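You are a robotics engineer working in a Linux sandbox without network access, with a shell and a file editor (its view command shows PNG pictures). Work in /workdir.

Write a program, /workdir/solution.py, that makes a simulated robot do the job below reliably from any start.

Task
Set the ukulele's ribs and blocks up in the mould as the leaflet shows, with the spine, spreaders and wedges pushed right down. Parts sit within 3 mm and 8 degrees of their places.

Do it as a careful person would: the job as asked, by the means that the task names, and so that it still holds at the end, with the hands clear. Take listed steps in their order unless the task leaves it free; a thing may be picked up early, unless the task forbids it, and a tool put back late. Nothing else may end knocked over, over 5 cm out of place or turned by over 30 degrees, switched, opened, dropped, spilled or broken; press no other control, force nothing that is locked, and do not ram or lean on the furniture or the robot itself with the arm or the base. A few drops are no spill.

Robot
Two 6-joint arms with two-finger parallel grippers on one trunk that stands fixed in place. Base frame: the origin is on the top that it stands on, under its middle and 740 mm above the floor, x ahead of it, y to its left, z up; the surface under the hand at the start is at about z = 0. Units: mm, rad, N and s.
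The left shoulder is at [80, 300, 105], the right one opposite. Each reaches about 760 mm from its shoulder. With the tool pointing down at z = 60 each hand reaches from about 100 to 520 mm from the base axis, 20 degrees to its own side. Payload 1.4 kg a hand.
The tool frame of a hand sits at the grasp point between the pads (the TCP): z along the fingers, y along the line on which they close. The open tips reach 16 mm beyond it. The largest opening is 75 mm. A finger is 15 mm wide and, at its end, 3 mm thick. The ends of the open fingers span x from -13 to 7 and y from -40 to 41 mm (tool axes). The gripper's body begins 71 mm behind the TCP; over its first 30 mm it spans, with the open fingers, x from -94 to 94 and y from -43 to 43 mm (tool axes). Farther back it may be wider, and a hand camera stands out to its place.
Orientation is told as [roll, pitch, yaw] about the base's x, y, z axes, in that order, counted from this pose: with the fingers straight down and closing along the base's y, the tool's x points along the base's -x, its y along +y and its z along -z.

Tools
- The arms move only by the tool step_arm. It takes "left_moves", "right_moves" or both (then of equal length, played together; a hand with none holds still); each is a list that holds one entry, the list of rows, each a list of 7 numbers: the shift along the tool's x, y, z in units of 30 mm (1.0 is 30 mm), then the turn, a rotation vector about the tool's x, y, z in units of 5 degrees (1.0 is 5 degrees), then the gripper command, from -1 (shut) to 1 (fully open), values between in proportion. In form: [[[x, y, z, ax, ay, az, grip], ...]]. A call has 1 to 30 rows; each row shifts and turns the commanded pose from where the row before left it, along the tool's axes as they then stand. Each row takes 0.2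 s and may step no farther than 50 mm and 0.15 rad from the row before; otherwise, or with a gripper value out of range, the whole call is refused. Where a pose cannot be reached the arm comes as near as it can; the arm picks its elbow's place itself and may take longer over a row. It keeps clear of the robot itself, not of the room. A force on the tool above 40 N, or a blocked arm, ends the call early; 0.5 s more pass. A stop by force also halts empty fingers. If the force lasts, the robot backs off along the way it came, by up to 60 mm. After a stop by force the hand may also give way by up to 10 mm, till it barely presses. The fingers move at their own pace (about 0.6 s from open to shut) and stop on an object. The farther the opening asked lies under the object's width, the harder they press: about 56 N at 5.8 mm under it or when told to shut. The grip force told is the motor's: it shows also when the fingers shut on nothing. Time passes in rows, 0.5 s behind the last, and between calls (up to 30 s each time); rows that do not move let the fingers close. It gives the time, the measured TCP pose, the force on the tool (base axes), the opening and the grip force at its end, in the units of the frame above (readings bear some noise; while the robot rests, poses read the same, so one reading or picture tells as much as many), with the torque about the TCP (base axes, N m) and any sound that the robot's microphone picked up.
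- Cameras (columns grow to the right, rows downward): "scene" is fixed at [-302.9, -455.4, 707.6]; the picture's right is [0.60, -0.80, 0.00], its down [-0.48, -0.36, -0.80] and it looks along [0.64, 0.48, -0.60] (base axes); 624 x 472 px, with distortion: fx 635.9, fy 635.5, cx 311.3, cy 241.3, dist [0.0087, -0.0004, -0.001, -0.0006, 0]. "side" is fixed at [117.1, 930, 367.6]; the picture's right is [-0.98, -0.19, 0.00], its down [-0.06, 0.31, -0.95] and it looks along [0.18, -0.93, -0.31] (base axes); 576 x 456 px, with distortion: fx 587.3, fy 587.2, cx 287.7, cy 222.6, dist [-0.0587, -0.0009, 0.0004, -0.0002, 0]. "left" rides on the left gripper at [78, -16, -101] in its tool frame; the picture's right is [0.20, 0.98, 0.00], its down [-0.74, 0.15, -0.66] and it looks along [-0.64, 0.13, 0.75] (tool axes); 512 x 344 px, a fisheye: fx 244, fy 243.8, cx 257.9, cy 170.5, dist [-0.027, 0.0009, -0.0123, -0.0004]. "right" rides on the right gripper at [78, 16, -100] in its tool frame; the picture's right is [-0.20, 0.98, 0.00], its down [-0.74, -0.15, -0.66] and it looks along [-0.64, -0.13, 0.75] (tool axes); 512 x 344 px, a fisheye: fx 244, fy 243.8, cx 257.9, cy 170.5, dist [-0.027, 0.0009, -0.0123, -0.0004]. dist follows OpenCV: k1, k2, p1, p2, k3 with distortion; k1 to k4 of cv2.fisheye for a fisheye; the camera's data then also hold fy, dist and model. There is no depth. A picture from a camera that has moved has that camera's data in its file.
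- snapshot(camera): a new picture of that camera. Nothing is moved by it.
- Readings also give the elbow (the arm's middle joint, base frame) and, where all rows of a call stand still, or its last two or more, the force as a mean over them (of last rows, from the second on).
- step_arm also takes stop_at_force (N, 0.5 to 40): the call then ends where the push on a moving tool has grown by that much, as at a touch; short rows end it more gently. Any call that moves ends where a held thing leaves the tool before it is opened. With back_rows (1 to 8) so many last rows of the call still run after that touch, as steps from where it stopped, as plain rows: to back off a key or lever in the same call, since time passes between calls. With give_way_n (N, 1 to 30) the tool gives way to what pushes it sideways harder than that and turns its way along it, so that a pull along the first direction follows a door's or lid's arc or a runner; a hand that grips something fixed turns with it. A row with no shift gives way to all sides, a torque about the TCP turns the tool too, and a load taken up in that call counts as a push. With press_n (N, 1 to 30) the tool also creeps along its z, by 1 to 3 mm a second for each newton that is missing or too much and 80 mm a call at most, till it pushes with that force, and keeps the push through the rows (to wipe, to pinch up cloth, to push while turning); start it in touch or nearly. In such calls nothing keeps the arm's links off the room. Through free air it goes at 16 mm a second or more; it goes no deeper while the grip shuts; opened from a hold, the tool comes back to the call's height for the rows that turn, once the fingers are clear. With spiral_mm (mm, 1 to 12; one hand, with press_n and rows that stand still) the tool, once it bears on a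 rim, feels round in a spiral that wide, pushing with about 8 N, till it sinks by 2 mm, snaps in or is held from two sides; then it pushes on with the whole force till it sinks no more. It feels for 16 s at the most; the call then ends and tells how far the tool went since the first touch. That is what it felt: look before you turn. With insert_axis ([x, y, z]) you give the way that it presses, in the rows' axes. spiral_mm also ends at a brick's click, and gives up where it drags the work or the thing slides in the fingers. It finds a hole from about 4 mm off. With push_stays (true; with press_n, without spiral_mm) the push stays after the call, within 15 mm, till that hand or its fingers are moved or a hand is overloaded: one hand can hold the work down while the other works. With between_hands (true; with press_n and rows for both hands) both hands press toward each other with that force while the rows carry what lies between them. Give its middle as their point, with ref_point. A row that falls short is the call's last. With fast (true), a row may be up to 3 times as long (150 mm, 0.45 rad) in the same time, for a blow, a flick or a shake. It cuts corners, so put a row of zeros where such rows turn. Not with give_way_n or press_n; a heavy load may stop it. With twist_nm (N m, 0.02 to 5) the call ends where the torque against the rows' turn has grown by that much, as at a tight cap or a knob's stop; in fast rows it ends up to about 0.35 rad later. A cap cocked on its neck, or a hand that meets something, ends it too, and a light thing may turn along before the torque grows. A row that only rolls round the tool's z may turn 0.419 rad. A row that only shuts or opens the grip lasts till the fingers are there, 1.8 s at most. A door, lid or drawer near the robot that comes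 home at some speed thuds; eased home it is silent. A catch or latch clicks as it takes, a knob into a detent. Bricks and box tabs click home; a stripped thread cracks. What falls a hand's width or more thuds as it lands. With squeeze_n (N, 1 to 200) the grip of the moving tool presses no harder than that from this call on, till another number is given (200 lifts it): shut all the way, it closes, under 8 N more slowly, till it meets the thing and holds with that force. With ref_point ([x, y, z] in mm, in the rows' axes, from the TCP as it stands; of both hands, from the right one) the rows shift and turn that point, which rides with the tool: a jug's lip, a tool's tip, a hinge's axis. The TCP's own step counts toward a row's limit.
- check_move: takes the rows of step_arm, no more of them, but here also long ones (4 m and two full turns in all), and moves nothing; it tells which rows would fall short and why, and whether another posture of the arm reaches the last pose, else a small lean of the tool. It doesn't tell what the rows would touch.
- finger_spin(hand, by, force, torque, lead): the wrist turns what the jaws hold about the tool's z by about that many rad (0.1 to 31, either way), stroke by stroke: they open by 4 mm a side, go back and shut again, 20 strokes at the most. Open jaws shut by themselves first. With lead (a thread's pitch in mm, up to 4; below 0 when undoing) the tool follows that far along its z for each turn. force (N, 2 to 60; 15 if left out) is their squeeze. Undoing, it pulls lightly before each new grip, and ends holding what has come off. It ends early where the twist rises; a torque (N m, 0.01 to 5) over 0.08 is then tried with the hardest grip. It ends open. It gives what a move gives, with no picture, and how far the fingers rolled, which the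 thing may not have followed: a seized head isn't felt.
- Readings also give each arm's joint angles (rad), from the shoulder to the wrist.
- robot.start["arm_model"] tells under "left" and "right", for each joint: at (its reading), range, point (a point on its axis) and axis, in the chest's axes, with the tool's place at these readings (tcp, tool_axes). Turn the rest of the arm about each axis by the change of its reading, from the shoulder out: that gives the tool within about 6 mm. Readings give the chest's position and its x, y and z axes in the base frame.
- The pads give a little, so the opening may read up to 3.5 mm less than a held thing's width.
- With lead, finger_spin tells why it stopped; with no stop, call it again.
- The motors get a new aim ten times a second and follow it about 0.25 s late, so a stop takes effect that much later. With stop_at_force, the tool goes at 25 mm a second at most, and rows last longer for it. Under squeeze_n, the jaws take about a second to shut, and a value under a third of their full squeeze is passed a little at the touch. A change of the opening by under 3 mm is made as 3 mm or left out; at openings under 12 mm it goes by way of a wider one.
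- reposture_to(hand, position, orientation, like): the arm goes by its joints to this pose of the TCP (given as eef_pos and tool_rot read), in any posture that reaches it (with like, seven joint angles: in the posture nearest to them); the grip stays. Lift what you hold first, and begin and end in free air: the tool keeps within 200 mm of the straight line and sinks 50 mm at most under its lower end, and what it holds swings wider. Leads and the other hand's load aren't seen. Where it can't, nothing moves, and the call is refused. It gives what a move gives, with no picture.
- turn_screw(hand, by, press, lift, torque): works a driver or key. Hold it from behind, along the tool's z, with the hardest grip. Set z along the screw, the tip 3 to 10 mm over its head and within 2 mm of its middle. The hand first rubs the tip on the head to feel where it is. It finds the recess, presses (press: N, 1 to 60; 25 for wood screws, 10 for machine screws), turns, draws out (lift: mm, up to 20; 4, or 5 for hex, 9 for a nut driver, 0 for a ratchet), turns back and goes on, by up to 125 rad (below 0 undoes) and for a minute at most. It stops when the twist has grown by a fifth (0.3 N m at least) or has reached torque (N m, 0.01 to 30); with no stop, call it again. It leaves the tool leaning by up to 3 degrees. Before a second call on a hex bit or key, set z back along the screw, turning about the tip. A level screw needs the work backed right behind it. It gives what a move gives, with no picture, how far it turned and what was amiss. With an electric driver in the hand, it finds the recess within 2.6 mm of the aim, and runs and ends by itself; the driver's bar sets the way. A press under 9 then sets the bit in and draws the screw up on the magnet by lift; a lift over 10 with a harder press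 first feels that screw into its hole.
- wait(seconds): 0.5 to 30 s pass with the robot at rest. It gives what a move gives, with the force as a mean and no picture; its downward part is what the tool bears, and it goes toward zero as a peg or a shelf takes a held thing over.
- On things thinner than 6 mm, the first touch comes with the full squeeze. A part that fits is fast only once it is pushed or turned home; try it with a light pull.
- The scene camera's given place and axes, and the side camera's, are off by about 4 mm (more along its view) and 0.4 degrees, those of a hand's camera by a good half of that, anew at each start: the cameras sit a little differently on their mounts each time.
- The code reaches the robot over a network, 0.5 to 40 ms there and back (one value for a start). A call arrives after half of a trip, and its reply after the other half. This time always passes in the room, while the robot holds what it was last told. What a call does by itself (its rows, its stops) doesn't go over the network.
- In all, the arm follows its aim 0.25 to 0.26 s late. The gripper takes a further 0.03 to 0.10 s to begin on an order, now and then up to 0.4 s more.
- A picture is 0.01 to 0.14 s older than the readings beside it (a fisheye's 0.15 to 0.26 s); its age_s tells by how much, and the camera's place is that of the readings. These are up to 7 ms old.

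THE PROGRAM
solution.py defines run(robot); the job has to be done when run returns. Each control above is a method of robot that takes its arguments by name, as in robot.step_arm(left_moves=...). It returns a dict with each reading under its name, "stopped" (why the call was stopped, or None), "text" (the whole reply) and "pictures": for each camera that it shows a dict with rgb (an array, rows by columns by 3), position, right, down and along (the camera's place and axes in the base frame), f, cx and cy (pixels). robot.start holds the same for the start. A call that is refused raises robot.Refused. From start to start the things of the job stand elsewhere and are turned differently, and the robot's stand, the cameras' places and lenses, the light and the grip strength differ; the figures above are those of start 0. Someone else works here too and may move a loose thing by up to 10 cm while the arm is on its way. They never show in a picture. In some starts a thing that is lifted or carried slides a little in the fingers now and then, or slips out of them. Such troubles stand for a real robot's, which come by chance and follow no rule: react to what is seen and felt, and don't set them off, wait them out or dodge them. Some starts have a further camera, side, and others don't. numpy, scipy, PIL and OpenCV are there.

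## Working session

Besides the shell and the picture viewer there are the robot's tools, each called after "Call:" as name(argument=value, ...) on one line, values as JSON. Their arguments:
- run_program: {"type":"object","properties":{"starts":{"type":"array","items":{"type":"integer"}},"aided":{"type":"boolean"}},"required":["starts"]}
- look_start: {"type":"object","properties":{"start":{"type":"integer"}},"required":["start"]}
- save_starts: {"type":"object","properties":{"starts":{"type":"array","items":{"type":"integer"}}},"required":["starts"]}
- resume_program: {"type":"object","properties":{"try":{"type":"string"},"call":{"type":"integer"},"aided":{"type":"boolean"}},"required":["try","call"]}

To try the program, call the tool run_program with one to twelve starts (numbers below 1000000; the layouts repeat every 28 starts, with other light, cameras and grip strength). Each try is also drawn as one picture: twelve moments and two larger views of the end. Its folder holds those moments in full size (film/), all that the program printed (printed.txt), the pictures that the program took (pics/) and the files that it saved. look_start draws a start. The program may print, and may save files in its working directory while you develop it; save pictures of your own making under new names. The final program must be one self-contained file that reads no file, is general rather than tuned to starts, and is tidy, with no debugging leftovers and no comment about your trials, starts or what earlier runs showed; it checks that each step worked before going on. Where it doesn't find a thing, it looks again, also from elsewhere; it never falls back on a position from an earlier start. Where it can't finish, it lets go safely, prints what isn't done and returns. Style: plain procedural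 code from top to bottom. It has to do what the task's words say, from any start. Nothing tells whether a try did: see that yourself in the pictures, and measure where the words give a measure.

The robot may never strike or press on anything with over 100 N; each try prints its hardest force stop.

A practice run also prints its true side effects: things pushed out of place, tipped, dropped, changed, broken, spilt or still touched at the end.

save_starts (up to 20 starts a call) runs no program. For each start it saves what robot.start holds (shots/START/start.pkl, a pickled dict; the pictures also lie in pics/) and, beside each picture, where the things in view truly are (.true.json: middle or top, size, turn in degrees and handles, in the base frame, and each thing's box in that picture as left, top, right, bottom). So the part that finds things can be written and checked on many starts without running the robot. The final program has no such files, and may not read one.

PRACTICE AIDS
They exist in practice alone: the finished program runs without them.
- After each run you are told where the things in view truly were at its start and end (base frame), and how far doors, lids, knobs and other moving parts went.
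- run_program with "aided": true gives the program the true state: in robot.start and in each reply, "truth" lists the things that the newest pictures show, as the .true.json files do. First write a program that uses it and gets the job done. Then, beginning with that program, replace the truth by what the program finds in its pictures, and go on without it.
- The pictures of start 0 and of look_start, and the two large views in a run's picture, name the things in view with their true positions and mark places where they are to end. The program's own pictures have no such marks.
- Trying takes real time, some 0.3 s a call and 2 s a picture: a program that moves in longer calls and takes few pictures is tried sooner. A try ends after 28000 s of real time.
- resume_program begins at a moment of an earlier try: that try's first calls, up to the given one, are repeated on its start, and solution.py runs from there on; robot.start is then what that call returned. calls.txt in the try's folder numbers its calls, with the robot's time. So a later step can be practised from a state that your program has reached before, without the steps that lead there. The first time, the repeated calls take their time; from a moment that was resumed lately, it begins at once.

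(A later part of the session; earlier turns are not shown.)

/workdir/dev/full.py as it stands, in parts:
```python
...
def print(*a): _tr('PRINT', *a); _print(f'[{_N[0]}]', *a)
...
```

View /workdir/v/a.png

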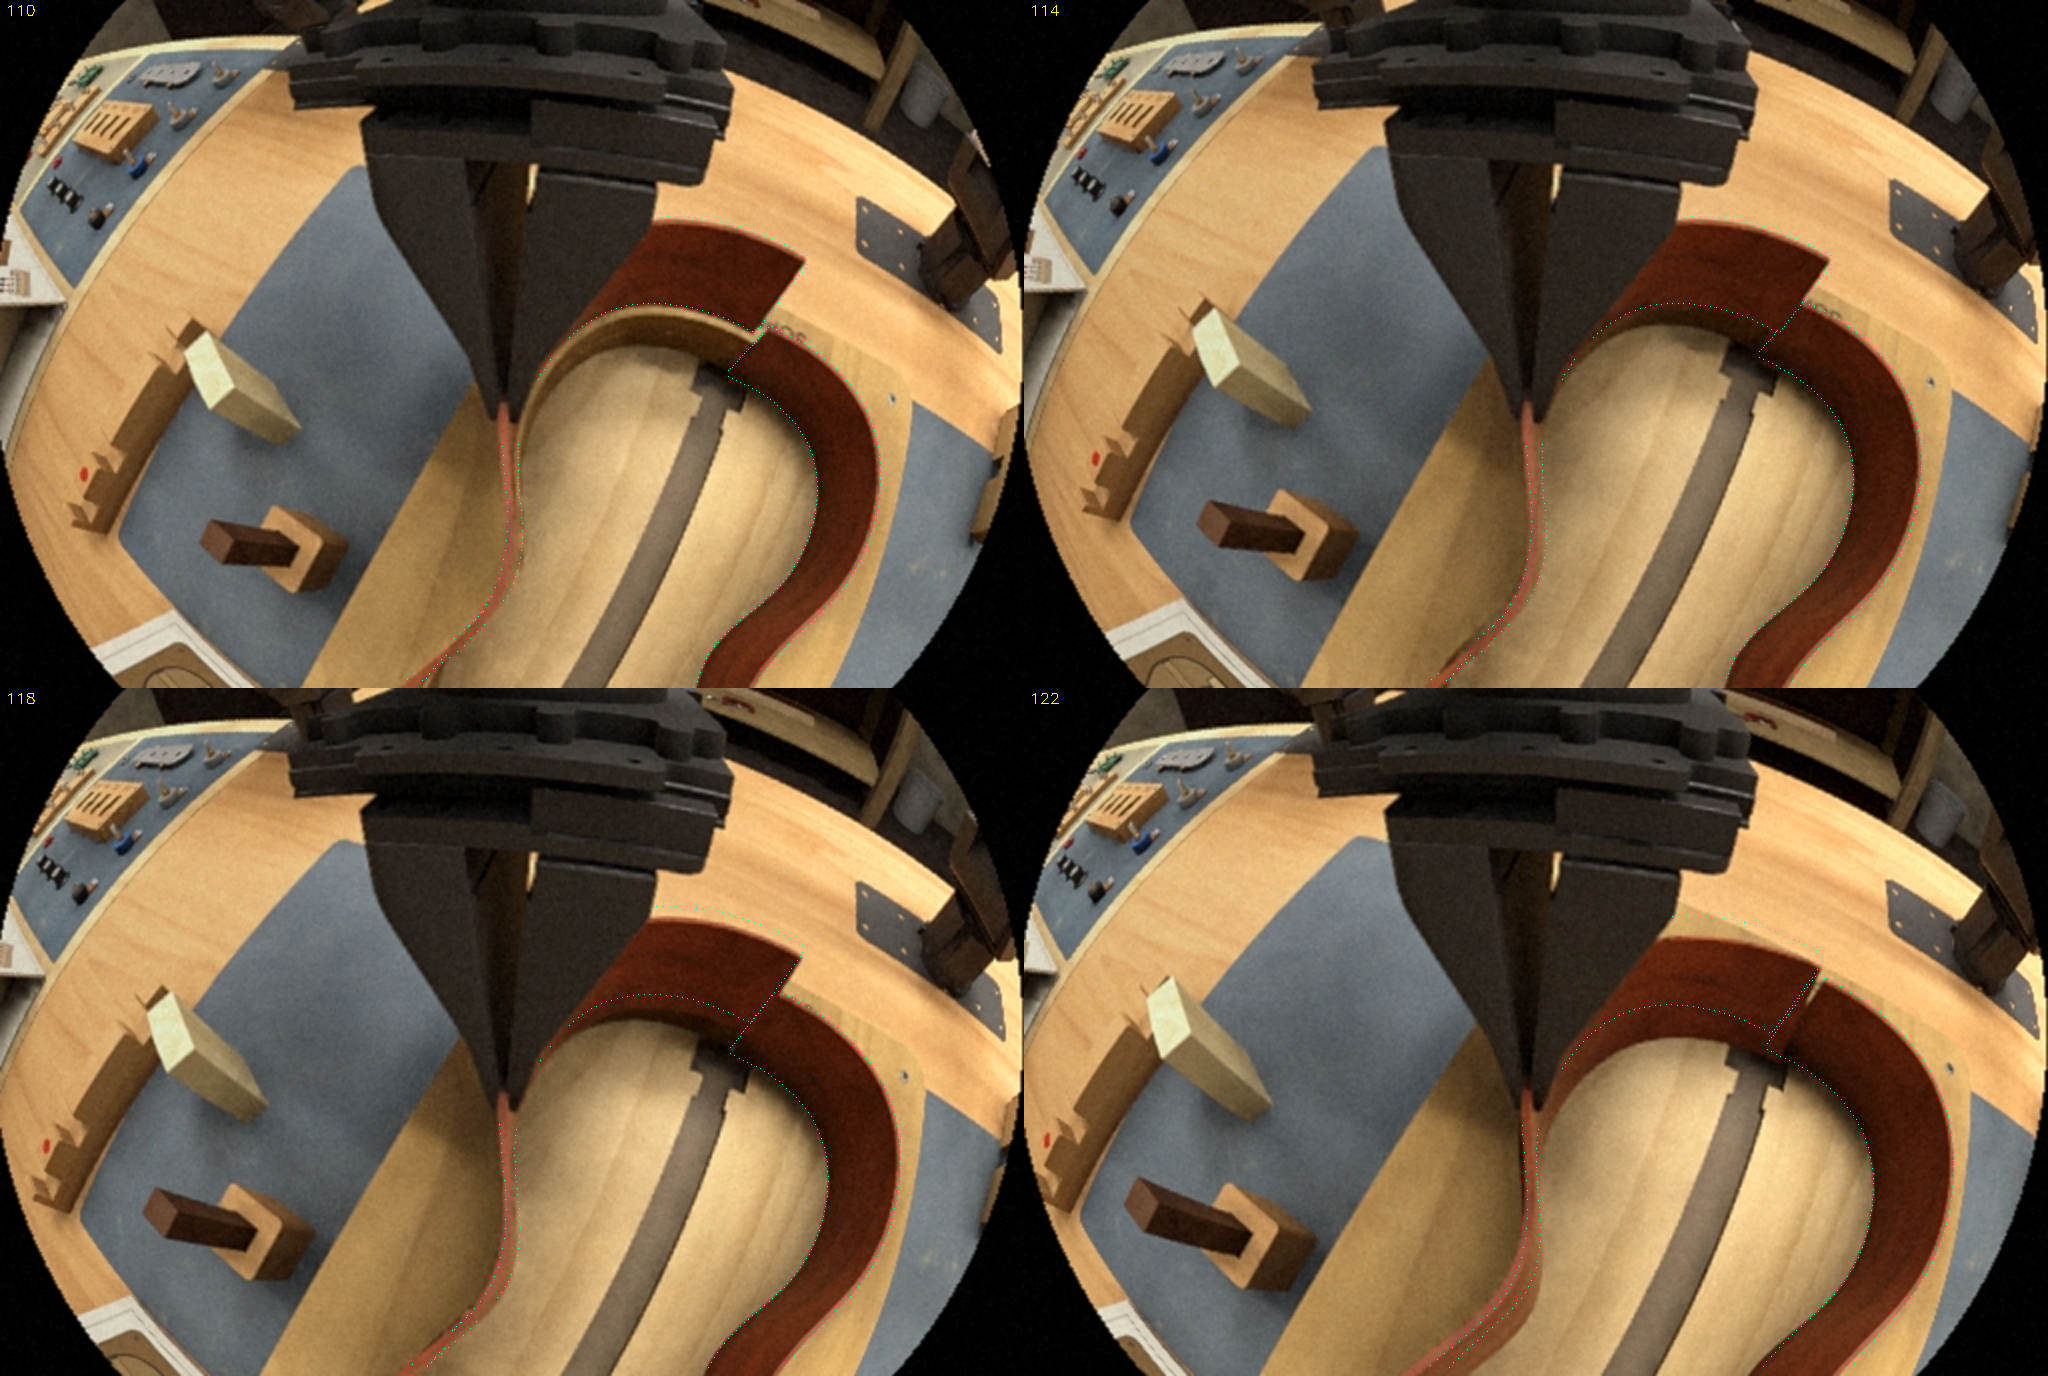

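```bash
cd /workdir/dev; cat > gstat.py <<'E'
import sys,glob,re,collections
import numpy as np
rows=[]
for pat in sys.argv[1:]:
  for d in sorted(glob.glob(f'/workdir/runs/{pat}*')):
    try: L=open(d+'/trace.txt').read().split('\n')
    except: continue
    part=None;g=None
    for l in L:
        if 'PLAN' in l:
            m=re.search(r'PLAN (\w+ \w+|spine) (left|right) cost (\S+) tilt (\d+)',l);part=m[1];arm=m[2];tilt=int(m[4]);gi=0
        elif ' gate rise' in l: g=dict(d=d.split('/')[-1],n=l.split(']')[0][1:],part=part,arm=arm,tilt=tilt,gi=gi,w=[])
        elif 'watch' in l and g is not None: g['w'].append(l)
        elif '-> ' in l and g is not None:
            g['ok']='passed' in l;gi+=g['ok'];rows.append(g);g=None
C=collections.defaultdict(lambda:[0,0,0,0])
for g in rows:
    k=(g['part'],g['gi']);C[k][0]+=g['ok'];C[k][1]+=not g['ok']
    sl=[np.abs(np.array(w.split('ih')[1].split(),float)[3:]).max() for w in g['w'] if w.split('ih')[1].strip()]
    g['slip']=sum(sl)
    if g['slip']>1:C[k][2+(not g['ok'])]+=1
if __name__=='__main__':
  for k in C:print(k,'passed/failed/slipPassed/slipFailed',C[k])
E
python3 gstat.py 032 035 036
```

```text
('left rib', 0) passed/failed/slipPassed/slipFailed [23, 1, 0, 0]
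('right rib', 0) passed/failed/slipPassed/slipFailed [28, 0, 0, 0]
('right rib', 1) passed/failed/slipPassed/slipFailed [28, 16, 8, 6]
('neck block', 0) passed/failed/slipPassed/slipFailed [22, 0, 0, 0]
('neck block', 1) passed/failed/slipPassed/slipFailed [22, 0, 1, 0]
('tail block', 0) passed/failed/slipPassed/slipFailed [23, 0, 0, 0]
('tail block', 1) passed/failed/slipPassed/slipFailed [21, 15, 1, 1]
('spine', 0) passed/failed/slipPassed/slipFailed [21, 2, 2, 1]
('long spreader', 0) passed/failed/slipPassed/slipFailed [21, 1, 2, 0]
('long spreader', 1) passed/failed/slipPassed/slipFailed [21, 0, 0, 0]
('long spreader', 2) passed/failed/slipPassed/slipFailed [21, 0, 2, 0]
('short spreader', 0) passed/failed/slipPassed/slipFailed [21, 1, 1, 0]
('short spreader', 1) passed/failed/slipPassed/slipFailed [21, 10, 0, 0]
('short spreader', 2) passed/failed/slipPassed/slipFailed [21, 0, 0, 0]
('medium spreader', 0) passed/failed/slipPassed/slipFailed [22, 0, 0, 0]
('medium spreader', 1) passed/failed/slipPassed/slipFailed [21, 15, 0, 1]
('medium spreader', 2) passed/failed/slipPassed/slipFailed [21, 1, 0, 0]
('neck wedge', 0) passed/failed/slipPassed/slipFailed [21, 1, 0, 0]
('neck wedge', 1) passed/failed/slipPassed/slipFailed [21, 4, 1, 0]
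('neck wedge', 2) passed/failed/slipPassed/slipFailed [21, 2, 0, 1]
('tail wedge', 0) passed/failed/slipPassed/slipFailed [21, 0, 0, 0]
('tail wedge', 1) passed/failed/slipPassed/slipFailed [21, 7, 0, 0]
('tail wedge', 2) passed/failed/slipPassed/slipFailed [21, 6, 0, 0]
('tail wedge', 3) passed/failed/slipPassed/slipFailed [1, 0, 0, 0]
```

```bash
cd /workdir/dev; cat > /tmp/a.py <<'E'
import sys;sys.argv=['x','032','035','036']
from gstat import *
for g in rows:
    if g['part']=='right rib' and g['gi']==1 and (g['d']!='036_start101' or g['n']=='110'):
        print(g['d'],g['n'],g['arm'],g['tilt'],g['ok'])
        for w in g['w'][-3:]:print('    ',w.split('watch')[1])
E
PYTHONPATH=.:$PYTHONPATH python3 /tmp/a.py | cut -c1-130
```

```text
032_start84 109 right 16 True
        1.1  -0.7  42.5   0.3  -1.7  -0.5 q0.75/489 op1.1 [1 0 3] ih 
        1.4  -0.9  37.3  -0.0  -1.8   0.0 q0.76/492 op1.1 [2 1 7] ih 
       -2.4  -1.8  17.2  -2.7   3.6   0.8 q0.76/484 op1.1 [-2 -6 -3] ih  -2.8  -1.8  -3.2  -2.1   3.0   0.5
032_start86 106 right 8 True
        0.0  -1.3  39.7   0.5  -1.9  -0.0 q0.70/520 op1.2 [5 4 5] ih 
        0.2  -1.6  39.3   0.3  -1.9  -0.1 q0.69/523 op1.2 [ 0 -2  9] ih 
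       -1.1   0.3  21.4  -0.4   0.7  -0.1 q0.70/507 op1.2 [-4 -3 -2] ih 
032_start89 111 right 0 True
        1.8  -0.1  44.1  -0.1  -2.4   0.5 q0.66/591 op1.8 [ 0  0 -3] ih 
        1.8  -1.0  39.2   0.3  -2.1  -0.3 q0.67/589 op1.8 [2 0 6] ih 
       -1.1   1.0  22.7  -0.4   0.5  -0.2 q0.63/566 op1.8 [-4 -3 -2] ih 
032_start90 111 right 16 True
        1.4  -1.7  39.9  -0.4  -1.7  -0.2 q0.69/515 op1.2 [5 5 1] ih 
        1.2  -0.7  39.0   0.1  -2.0   0.2 q0.70/525 op1.2 [6 6 2] ih 
       -1.0   0.3  19.9  -0.4  -0.1  -0.0 q0.69/491 op1.2 [-2 -4 -2] ih 
032_start91 108 right 16 True
        1.6   0.4  44.8   0.5  -2.3  -0.5 q0.67/500 op1.5 [3 5 2] ih 
        2.4   1.8  35.3   0.5  -2.5   0.4 q0.67/539 op1.5 [0 0 2] ih 
        0.1   0.1  18.5  -0.5   0.9   0.2 q0.66/508 op1.5 [-4 -6 -3] ih 
035_start102 107 right 8 True
        2.4   0.6  45.8   0.5  -2.4  -0.1 q0.72/563 op1.3 [-4 -6 -3] ih 
        3.3  -0.4  36.1  -0.8  -1.1  -0.5 q0.70/539 op1.3 [3 2 9] ih  -1.2  -1.1   0.2  -0.8   1.4  -0.4
       -0.3   0.1  21.6  -0.3   0.7  -0.0 q0.70/515 op1.3 [-3 -5 -2] ih 
035_start116 120 right 8 True
        1.1  -1.4  40.3  -0.3  -1.9   0.2 q0.72/530 op1.2 [1 0 2] ih 
        1.9  -1.5  39.6  -0.1  -2.3   0.1 q0.72/528 op1.4 [5 3 4] ih 
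       -0.5  -0.1  23.1  -0.7   0.7  -0.3 q0.72/505 op1.2 [-2 -4 -2] ih 
035_start119 113 right 16 True
        1.8  -1.0  41.1   0.3  -1.5  -0.3 q0.73/524 op1.2 [0 0 2] ih 
        1.7   0.0  39.2   0.4  -2.1   0.4 q0.71/533 op1.2 [5 6 4] ih 
       -0.1   0.1  21.0  -0.0   0.6   0.1 q0.76/513 op1.2 [-4 -5 -2] ih 
035_start92 109 right 8 True
        0.9  -1.4  41.6  -0.2  -1.7  -0.4 q0.71/529 op1.3 [ 0 -1  3] ih 
        1.0  -0.9  39.2   0.1  -2.4   0.2 q0.71/523 op1.3 [6 1 5] ih 
       -0.0   1.4  21.9  -0.0   0.5   0.1 q0.65/500 op1.3 [-5 -1 -2] ih 
035_start93 114 right 16 False
        1.0  -2.8  40.8  -0.5  -1.9   0.1 q0.59/489 op1.1 [-3 -6 -3] ih 
        1.3  -0.6  37.8   0.4  -2.2   0.0 q0.59/494 op1.1 [6 7 4] ih 
      -15.6   9.4  30.9   1.9   2.8   1.2 q0.58/553 op1.1 [-4 -4  0] ih 
035_start93 129 right 16 False
       -1.1   1.2  43.3   0.2  -1.6  -0.1 q0.64/517 op1.1 [2 4 0] ih 
        0.0  -0.9  37.5  -0.1  -2.0   0.2 q0.64/508 op1.1 [4 7 4] ih 
       -4.1   1.6  27.4  -1.2   4.8   0.4 q0.61/508 op1.1 [-3 -5  0] ih  -4.3  -2.0  -0.6  -2.1   4.7   0.0
035_start93 144 right 16 False
        4.6  -1.0  44.8  -0.2  -2.4  -0.1 q0.62/474 op1.1 [-3 -7 -4] ih 
        2.8  -0.9  38.5  -0.2  -2.5  -0.2 q0.60/478 op1.1 [5 4 2] ih 
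       -0.7   3.8  30.8   1.0  -1.5  -0.3 q0.40/477 FREE op1.3 [-5 -5  1] ih   1.1   0.8  -0.6   0.7  -1.1  -0.1
035_start93 159 right 16 True
        2.9  -1.9  41.7  -0.2  -2.1   0.2 q0.64/493 op1.1 [5 6 2] ih 
        3.7  -1.4  38.9   0.2  -2.8  -0.2 q0.62/493 op1.1 [6 5 4] ih 
       -0.8   0.1  20.2  -0.0   0.5  -0.4 q0.57/479 op1.1 [-3 -5 -2] ih 
035_start94 123 right 0 True
        1.4  -0.4  41.8  -0.2  -1.9   0.2 q0.76/595 op1.7 [5 2 0] ih 
        2.0  -1.3  40.4  -0.0  -2.6   0.7 q0.75/598 op1.7 [7 0 5] ih 
       -0.1   1.6  23.8   0.4   0.7   0.2 q0.74/550 op1.7 [-4 -2 -3] ih 
036_start100 108 right 16 True
        2.3   0.7  44.1   0.4  -2.2  -0.4 q0.71/496 op1.2 [5 6 2] ih 
        1.8  -1.2  39.9   0.5  -2.6  -0.1 q0.71/493 op1.2 [4 8 4] ih 
       -0.2  -0.0  16.1  -0.9   0.9   0.2 q0.73/487 op1.2 [-3 -6 -3] ih 
036_start101 110 left 16 True
        1.1  -1.2  42.5  -0.1  -1.6  -0.1 q0.68/528 op2.3 [ 2 -4  0] ih 
        3.7   1.2  37.8  -0.1  -3.5   0.8 q0.70/500 op2.3 [ 3 -3  2] ih   1.5  -0.2   1.0   0.1  -1.3   0.6
        1.7   1.7  28.1   0.9  -2.0  -0.1 q0.68/500 op2.3 [-2  4  1] ih   2.5  -0.1   0.0   0.5  -2.3  -0.5
036_start103 106 right 8 True
        1.2  -0.5  41.5  -0.3  -1.8  -0.1 q0.69/525 op1.2 [-4 -4 -3] ih 
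        0.4  -0.4  37.6   0.2  -1.9   0.3 q0.68/517 op1.2 [3 4 3] ih 
       -0.6   0.6  21.5  -0.4   0.3   0.0 q0.60/498 op1.2 [-5 -1 -2] ih 
036_start104 111 right 16 False
        1.7  -1.2  42.4  -0.0  -2.1  -0.1 q0.75/495 op1.2 [-6 -7 -4] ih 
        1.0  -1.3  36.1  -0.4  -0.4   0.1 q0.74/498 op1.2 [ 4  1 11] ih  -1.4  -0.2   0.3  -0.0   1.4   0.3
      -12.9   3.0  28.5  -1.7   5.6   1.1 q0.73/551 op1.2 [-4 -4  0] ih  -3.7  -2.1  -0.8  -2.5   4.1  -0.2
036_start104 124 right 16 True
        1.0  -0.3  44.4   0.0  -2.1  -0.1 q0.75/469 op1.2 [ 0  0 -3] ih 
        1.2   0.5  32.6  -0.1  -2.1   0.1 q0.71/471 op1.2 [1 0 3] ih 
       -0.5   0.4  22.4  -0.4   0.6   0.1 q0.71/472 op1.2 [-3 -4 -4] ih 
036_start105 98 right 16 False
        0.1  -0.7  39.8   0.4  -2.1   0.4 q0.71/528 op1.3 [5 4 4] ih 
        0.3  -0.7  39.5   0.3  -2.2   0.4 q0.70/530 op1.3 [-2 -3  6] ih 
      -11.6  -0.4  37.6  -0.3   0.9   0.6 q0.70/590 op1.3 [-6 -4  4] ih 
036_start105 111 right 16 True
        1.1   0.6  40.8  -0.2  -1.6   0.2 q0.72/499 op1.3 [4 5 2] ih 
        1.7  -0.1  36.9   0.2  -2.2   0.1 q0.70/512 op1.3 [3 5 4] ih 
       -0.3  -0.5  21.3  -0.6   0.2  -0.5 q0.71/493 op1.3 [-4 -4 -1] ih 
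036_start106 106 right 16 True
        0.2  -0.9  39.1  -0.3  -1.9   0.2 q0.69/496 op1.0 [-2 -5 -3] ih 
       -0.1  -0.4  29.7  -0.0  -1.7  -0.2 q0.69/500 op1.0 [3 5 1] ih 
       -0.6  -0.2  21.2  -0.6   0.6  -0.3 q0.69/498 op1.0 [-4 -5 -2] ih 
036_start107 106 right 16 True
        0.7  -0.6  42.9   0.1  -1.7  -0.1 q0.74/501 op1.3 [-6 -5 -4] ih 
        0.9   0.2  33.3  -0.3  -2.1   0.4 q0.75/502 op1.3 [5 5 1] ih 
       -0.2  -0.3  19.9  -0.9   0.8  -0.0 q0.74/493 op1.3 [-5 -5 -4] ih 
036_start95 103 right 24 True
        2.0  -0.9  43.1   0.1  -1.7  -0.5 q0.70/475 op1.3 [0 0 2] ih 
        1.5  -0.8  39.4   0.6  -2.2  -0.1 q0.66/484 op1.3 [4 6 5] ih 
        0.1  -0.4  19.0  -0.6   0.7   0.1 q0.72/510 op1.3 [-3 -4 -2] ih 
036_start96 108 right 16 True
        1.4   0.1  42.0  -0.0  -2.1   0.1 q0.75/501 op1.1 [-4 -3 -2] ih 
        1.7  -1.0  40.0   0.1  -2.5   0.3 q0.75/528 op1.1 [3 5 4] ih 
       -0.5  -0.1  22.2  -0.2   0.7  -0.2 q0.75/490 op1.1 [-4 -5 -2] ih 
036_start97 104 right 16 True
        2.1  -0.6  47.7   0.5  -2.5  -0.2 q0.68/490 op1.2 [-3 -4 -2] ih 
        2.2   0.4  36.1   0.3  -2.2   0.3 q0.65/493 op1.2 [2 2 7] ih 
       -0.2  -0.1  18.9  -0.5   0.6  -0.2 q0.58/481 op1.2 [-3 -6 -2] ih 
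036_start98 108 right 16 True
        2.0   0.4  43.6   0.2  -2.1   0.0 q0.73/498 op1.3 [-3 -6 -2] ih 
        1.6   1.3  36.1   0.3  -1.9  -0.4 q0.72/504 op1.3 [3 6 2] ih 
       -0.7   0.5  20.9  -0.7   0.5   0.1 q0.73/490 op1.3 [-3 -4 -3] ih 
036_start99 102 right 8 True
        2.3   1.4  46.8   0.8  -2.3   0.0 q0.69/521 op1.2 [3 4 2] ih 
        1.9   0.2  36.9   0.1  -2.1  -0.0 q0.68/512 op1.2 [1 1 7] ih 
       -0.7  -0.4  22.7  -0.4   0.9  -0.3 q0.68/506 op1.2 [-2 -4 -1] ih 
```

```bash
cd /workdir/dev; cat > /tmp/a.py <<'E'
import sys;sys.argv=['x','032','035','036']
from gstat import *
for i,g in enumerate(rows):
    if 'spreader' in g['part'] and g['gi']==1 and (not g['ok'] or not rows[i-1]['ok']):
        print(g['d'],g['n'],g['part'],g['arm'],g['tilt'],g['ok'])
        for w in g['w'][-2:]:print('    ',w.split('watch')[1])
E
PYTHONPATH=.:$PYTHONPATH python3 /tmp/a.py | cut -c1-130
```

```text
032_start86 366 medium spreader left 16 False
        0.7   0.0  37.7   0.1  -0.1  -0.0 q0.64/1003 op15.2 [ 7 -4  1] ih 
        1.5  -0.0  36.6  -0.3  -1.0   0.1 q0.64/996 op15.2 [ 7 -4  4] ih 
032_start86 377 medium spreader left 16 True
       -0.6  -0.2  36.3   0.1   0.1  -0.3 q0.63/1007 op15.2 [-3 -1  0] ih 
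        0.1  -0.2  28.7   0.2   0.0   0.2 q0.64/999 op15.2 [ 5 -5  0] ih 
032_start89 297 short spreader right 8 False
        1.3  -0.6  37.4  -0.2   0.1  -0.3 q0.51/1288 op15.0 [-5 -4 -3] ih 
        1.0  -0.2  38.4   0.9  -1.5   0.4 q0.52/1288 op15.0 [4 2 4] ih 
032_start89 308 short spreader right 8 True
        0.2   1.4  38.0   0.1  -0.2   0.3 q0.52/1300 op15.0 [-2 -1  1] ih 
        0.9   0.2  30.2   0.0   0.1  -0.2 q0.51/1271 op15.0 [0 1 3] ih 
035_start102 493 medium spreader left 0 False
       -1.0   0.2  39.9   0.0   0.1  -0.1 q0.60/1311 op15.4 [-1  1 -2] ih 
       -1.8   0.5  35.8  -0.1  -0.1  -0.1 q0.60/1306 op15.4 [ 6 -1  4] ih 
035_start102 504 medium spreader left 0 True
       -0.9   0.4  35.7   0.1   0.4   0.3 q0.60/1307 op15.4 [-8  6  0] ih 
       -0.8   0.4  32.7  -0.2  -0.4  -0.1 q0.60/1307 op15.4 [ 6 -1  2] ih 
035_start116 412 medium spreader left 16 False
        0.5  -0.3  37.3  -0.0  -0.1  -0.1 q0.65/976 op15.1 [ 5 -5  1] ih 
        0.9  -0.4  37.6  -0.6  -0.8   0.1 q0.66/967 op15.1 [ 4 -6  4] ih 
035_start116 423 medium spreader left 16 True
       -0.2  -0.4  37.6   0.1   0.3   0.2 q0.65/969 op15.1 [0 0 1] ih 
        0.7  -0.2  22.0   0.2   0.2  -0.2 q0.63/943 op15.1 [ 6 -6  1] ih 
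035_start119 535 medium spreader left 16 False
       -0.5   0.3  37.5   0.0  -0.1  -0.6 q0.68/1002 op15.2 [-6  2 -3] ih 
        0.7   0.1  37.1  -0.1  -0.1   0.7 q0.68/1001 op15.2 [ 4 -2 12] ih 
035_start119 544 medium spreader left 16 True
       -0.2  -0.2  40.7  -0.2  -0.0   0.0 q0.67/1021 op15.2 [-7  2 -3] ih 
        0.9   0.0  23.4  -0.1  -0.2  -0.1 q0.68/912 op15.2 [0 0 2] ih 
036_start100 374 medium spreader left 8 False
       -0.7   1.9  50.0  -0.2  -0.6   0.3 q0.61/1148 op15.2 [-6  2  7] ih 
       -1.3  -3.5  41.3  -0.4  -1.5  -0.6 q0.60/1132 op15.4 [ 0  0 16] ih 
036_start100 385 medium spreader left 8 False
       -0.2  -3.6  41.4  -1.0  -0.1   0.1 q0.60/1122 op15.4 [ 0 -3 13] ih 
       -0.1  -3.9  41.1  -1.0  -0.6  -0.1 q0.60/1116 op15.4 [ 1 -4 20] ih 
036_start100 396 medium spreader left 8 False
        0.2  -3.3  40.8  -0.7  -0.4  -0.2 q0.61/1116 op15.4 [ 0 -4 14] ih 
        0.3  -3.5  40.6  -0.8  -0.7  -0.3 q0.61/1116 op15.4 [ 1 -5 20] ih 
036_start100 407 medium spreader left 8 False
        0.8  -2.6  40.4  -0.5   0.1   0.1 q0.62/1115 op15.4 [-6 -1  4] ih 
        0.9  -2.7  40.5  -0.8  -0.7   0.3 q0.61/1113 op15.4 [ 1 -5 18] ih 
036_start100 418 medium spreader left 8 False
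        0.7  -2.3  40.3  -0.6  -0.1   0.1 q0.62/1109 op15.4 [-7 -1  6] ih 
        0.9  -2.5  40.0  -0.7  -0.3   0.1 q0.61/1107 op15.4 [ 1 -6 19] ih 
036_start100 429 medium spreader left 8 False
        0.7  -2.1  40.0  -0.6  -0.2  -0.1 q0.60/1105 op15.4 [-7 -2  5] ih 
        1.0  -2.2  39.9  -0.7  -0.6   0.0 q0.60/1104 op15.4 [ 1 -4 16] ih 
036_start103 352 short spreader right 8 False
       -1.5  -0.9  37.3  -0.2   0.2   0.2 q0.57/1247 op15.2 [4 3 4] ih 
       -1.0  -0.9  37.0  -0.6  -0.6  -0.0 q0.56/1253 op15.2 [ 3  3 14] ih 
036_start103 363 short spreader right 8 False
       -1.0  -0.8  37.5  -0.0   0.3  -0.5 q0.57/1249 op15.2 [-7 -4  0] ih 
       -0.8  -0.8  37.7   0.1   0.0  -0.5 q0.57/1248 op15.2 [ 2  3 14] ih 
036_start103 374 short spreader right 8 False
       -0.8  -0.8  37.6   0.2  -0.0  -0.1 q0.57/1246 op15.2 [3 5 5] ih 
       -0.7  -0.7  37.9   0.5  -0.4   0.1 q0.57/1244 op15.2 [ 3  4 14] ih 
036_start103 379 short spreader right 8 False
        0.1  -0.7  37.7   0.3  -0.0  -0.4 q0.57/1247 op15.2 [1 5 6] ih 
        0.1  -0.7  37.8   0.4  -0.2  -0.2 q0.56/1246 op15.2 [ 1  5 16] ih 
036_start103 390 short spreader right 8 True
       -1.4  -0.5  29.8  -0.6   0.7   0.0 q0.57/1228 op15.2 [ 1  0 -3] ih 
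       -0.4   0.9  23.4  -0.1   0.3  -0.1 q0.58/1187 op15.2 [6 3 1] ih 
036_start104 344 short spreader left 16 False
        0.5   0.1  37.7   0.0  -0.0  -0.1 q0.56/1142 op15.0 [-5  3 -2] ih 
       -0.4  -0.1  36.9   0.0   0.4   0.4 q0.56/1147 op15.0 [ 3 -1 12] ih 
036_start104 351 short spreader left 16 False
        0.8   0.0  40.6   0.1  -0.2  -0.1 q0.55/1171 op15.0 [ 2  0 -3] ih 
        0.8   1.5  38.4   0.2  -0.3   0.0 q0.55/1142 op15.0 [ 2  0 13] ih   1.6   0.3   1.4   0.2  -0.3  -0.1
036_start104 358 short spreader left 16 True
        0.2   0.6  40.4   0.0   0.0   0.3 q0.55/1159 op15.0 [ 1  0 -3] ih 
        0.7   0.7  23.9   0.0  -0.1  -0.3 q0.56/1036 op15.0 [1 0 3] ih 
036_start105 431 medium spreader left 0 False
       -0.7   0.4  35.8   0.3   0.5   0.3 q0.66/1294 op15.2 [-6  5 -1] ih 
       -0.4   0.2  35.5  -0.2  -0.6   0.2 q0.65/1304 op15.2 [7 0 2] ih 
036_start105 440 medium spreader left 0 False
       -0.7  -0.1  36.3   0.2   0.2  -0.2 q0.62/1297 op15.2 [ 2  1 -3] ih 
        0.1  -0.2  33.8  -0.0  -0.2   0.0 q0.61/1303 op15.2 [ 6 -1  2] ih 
036_start105 451 medium spreader left 0 True
        2.2  -0.1  39.8  -0.0  -0.5   0.0 q0.68/1289 op15.2 [ 2 -1 -2] ih 
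        1.8  -0.0  30.8  -0.1  -0.6   0.2 q0.67/1286 op15.2 [ 6 -2  2] ih 
036_start96 392 medium spreader left 24 False
        0.6  -0.3  37.6   0.1  -0.1   0.0 q0.62/951 op15.1 [ 6 -4  1] ih 
        2.3  -0.2  36.7  -0.2  -1.2   0.1 q0.63/942 op15.1 [ 7 -4  4] ih 
036_start96 403 medium spreader left 24 False
       -0.1  -0.5  38.8  -0.2  -0.0  -0.0 q0.63/946 op15.1 [-6  2 -3] ih 
        1.8  -0.2  36.3  -0.2  -0.6  -0.0 q0.63/943 op15.1 [ 6 -4  5] ih 
036_start96 412 medium spreader left 24 False
       -1.8  -0.8  37.1  -0.4   0.4  -0.2 q0.63/940 op15.1 [-6  2 -2] ih 
        1.7   0.2  37.0   0.1  -0.8   0.8 q0.63/920 op15.1 [ 6 -5  5] ih   0.7  -0.2   0.7  -0.0  -0.5  -0.0
036_start96 423 medium spreader left 24 True
       -0.4  -0.2  39.1  -0.1  -0.1  -0.0 q0.63/936 op15.1 [-7  2 -3] ih 
        3.1  -0.1  28.6   0.1  -0.8   0.3 q0.62/912 op15.1 [ 5 -4  2] ih 
036_start97 317 short spreader left 8 False
       -0.6  -0.1  38.8  -0.1   0.1  -0.0 q0.55/1280 op15.2 [1 0 5] ih 
       -0.5  -0.1  38.7  -0.1   0.1  -0.1 q0.55/1281 op15.2 [ 1 -3 13] ih 
036_start97 322 short spreader left 8 False
       -0.6   0.0  38.4   0.3  -0.1  -0.3 q0.55/1284 op15.2 [ 2 -1  4] ih 
       -0.2  -0.1  38.4   0.1  -0.7   0.1 q0.55/1291 op15.2 [ 3 -3 15] ih 
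036_start97 327 short spreader left 8 True
       -0.2  -0.2  38.7  -0.2   0.2   0.6 q0.55/1285 op15.2 [-6  2  1] ih 
       -1.1  -0.0  17.7   0.6   0.4  -0.4 q0.56/1205 op15.2 [ 0 -1  1] ih 
036_start99 350 short spreader left 8 False
        0.1   0.4  38.8   0.3  -0.3  -0.1 q0.52/1259 op15.1 [ 4 -3  3] ih 
        0.1   0.4  38.9   0.2  -0.4  -0.1 q0.52/1259 op15.1 [ 0 -4 14] ih 
036_start99 355 short spreader left 8 True
       -0.0  -1.0  35.4  -0.3   0.1  -0.5 q0.52/1244 op15.1 [ 0 -1  2] ih 
        0.1  -0.1  26.6   0.1  -0.1   0.0 q0.53/1190 op15.1 [1 0 2] ih 
```

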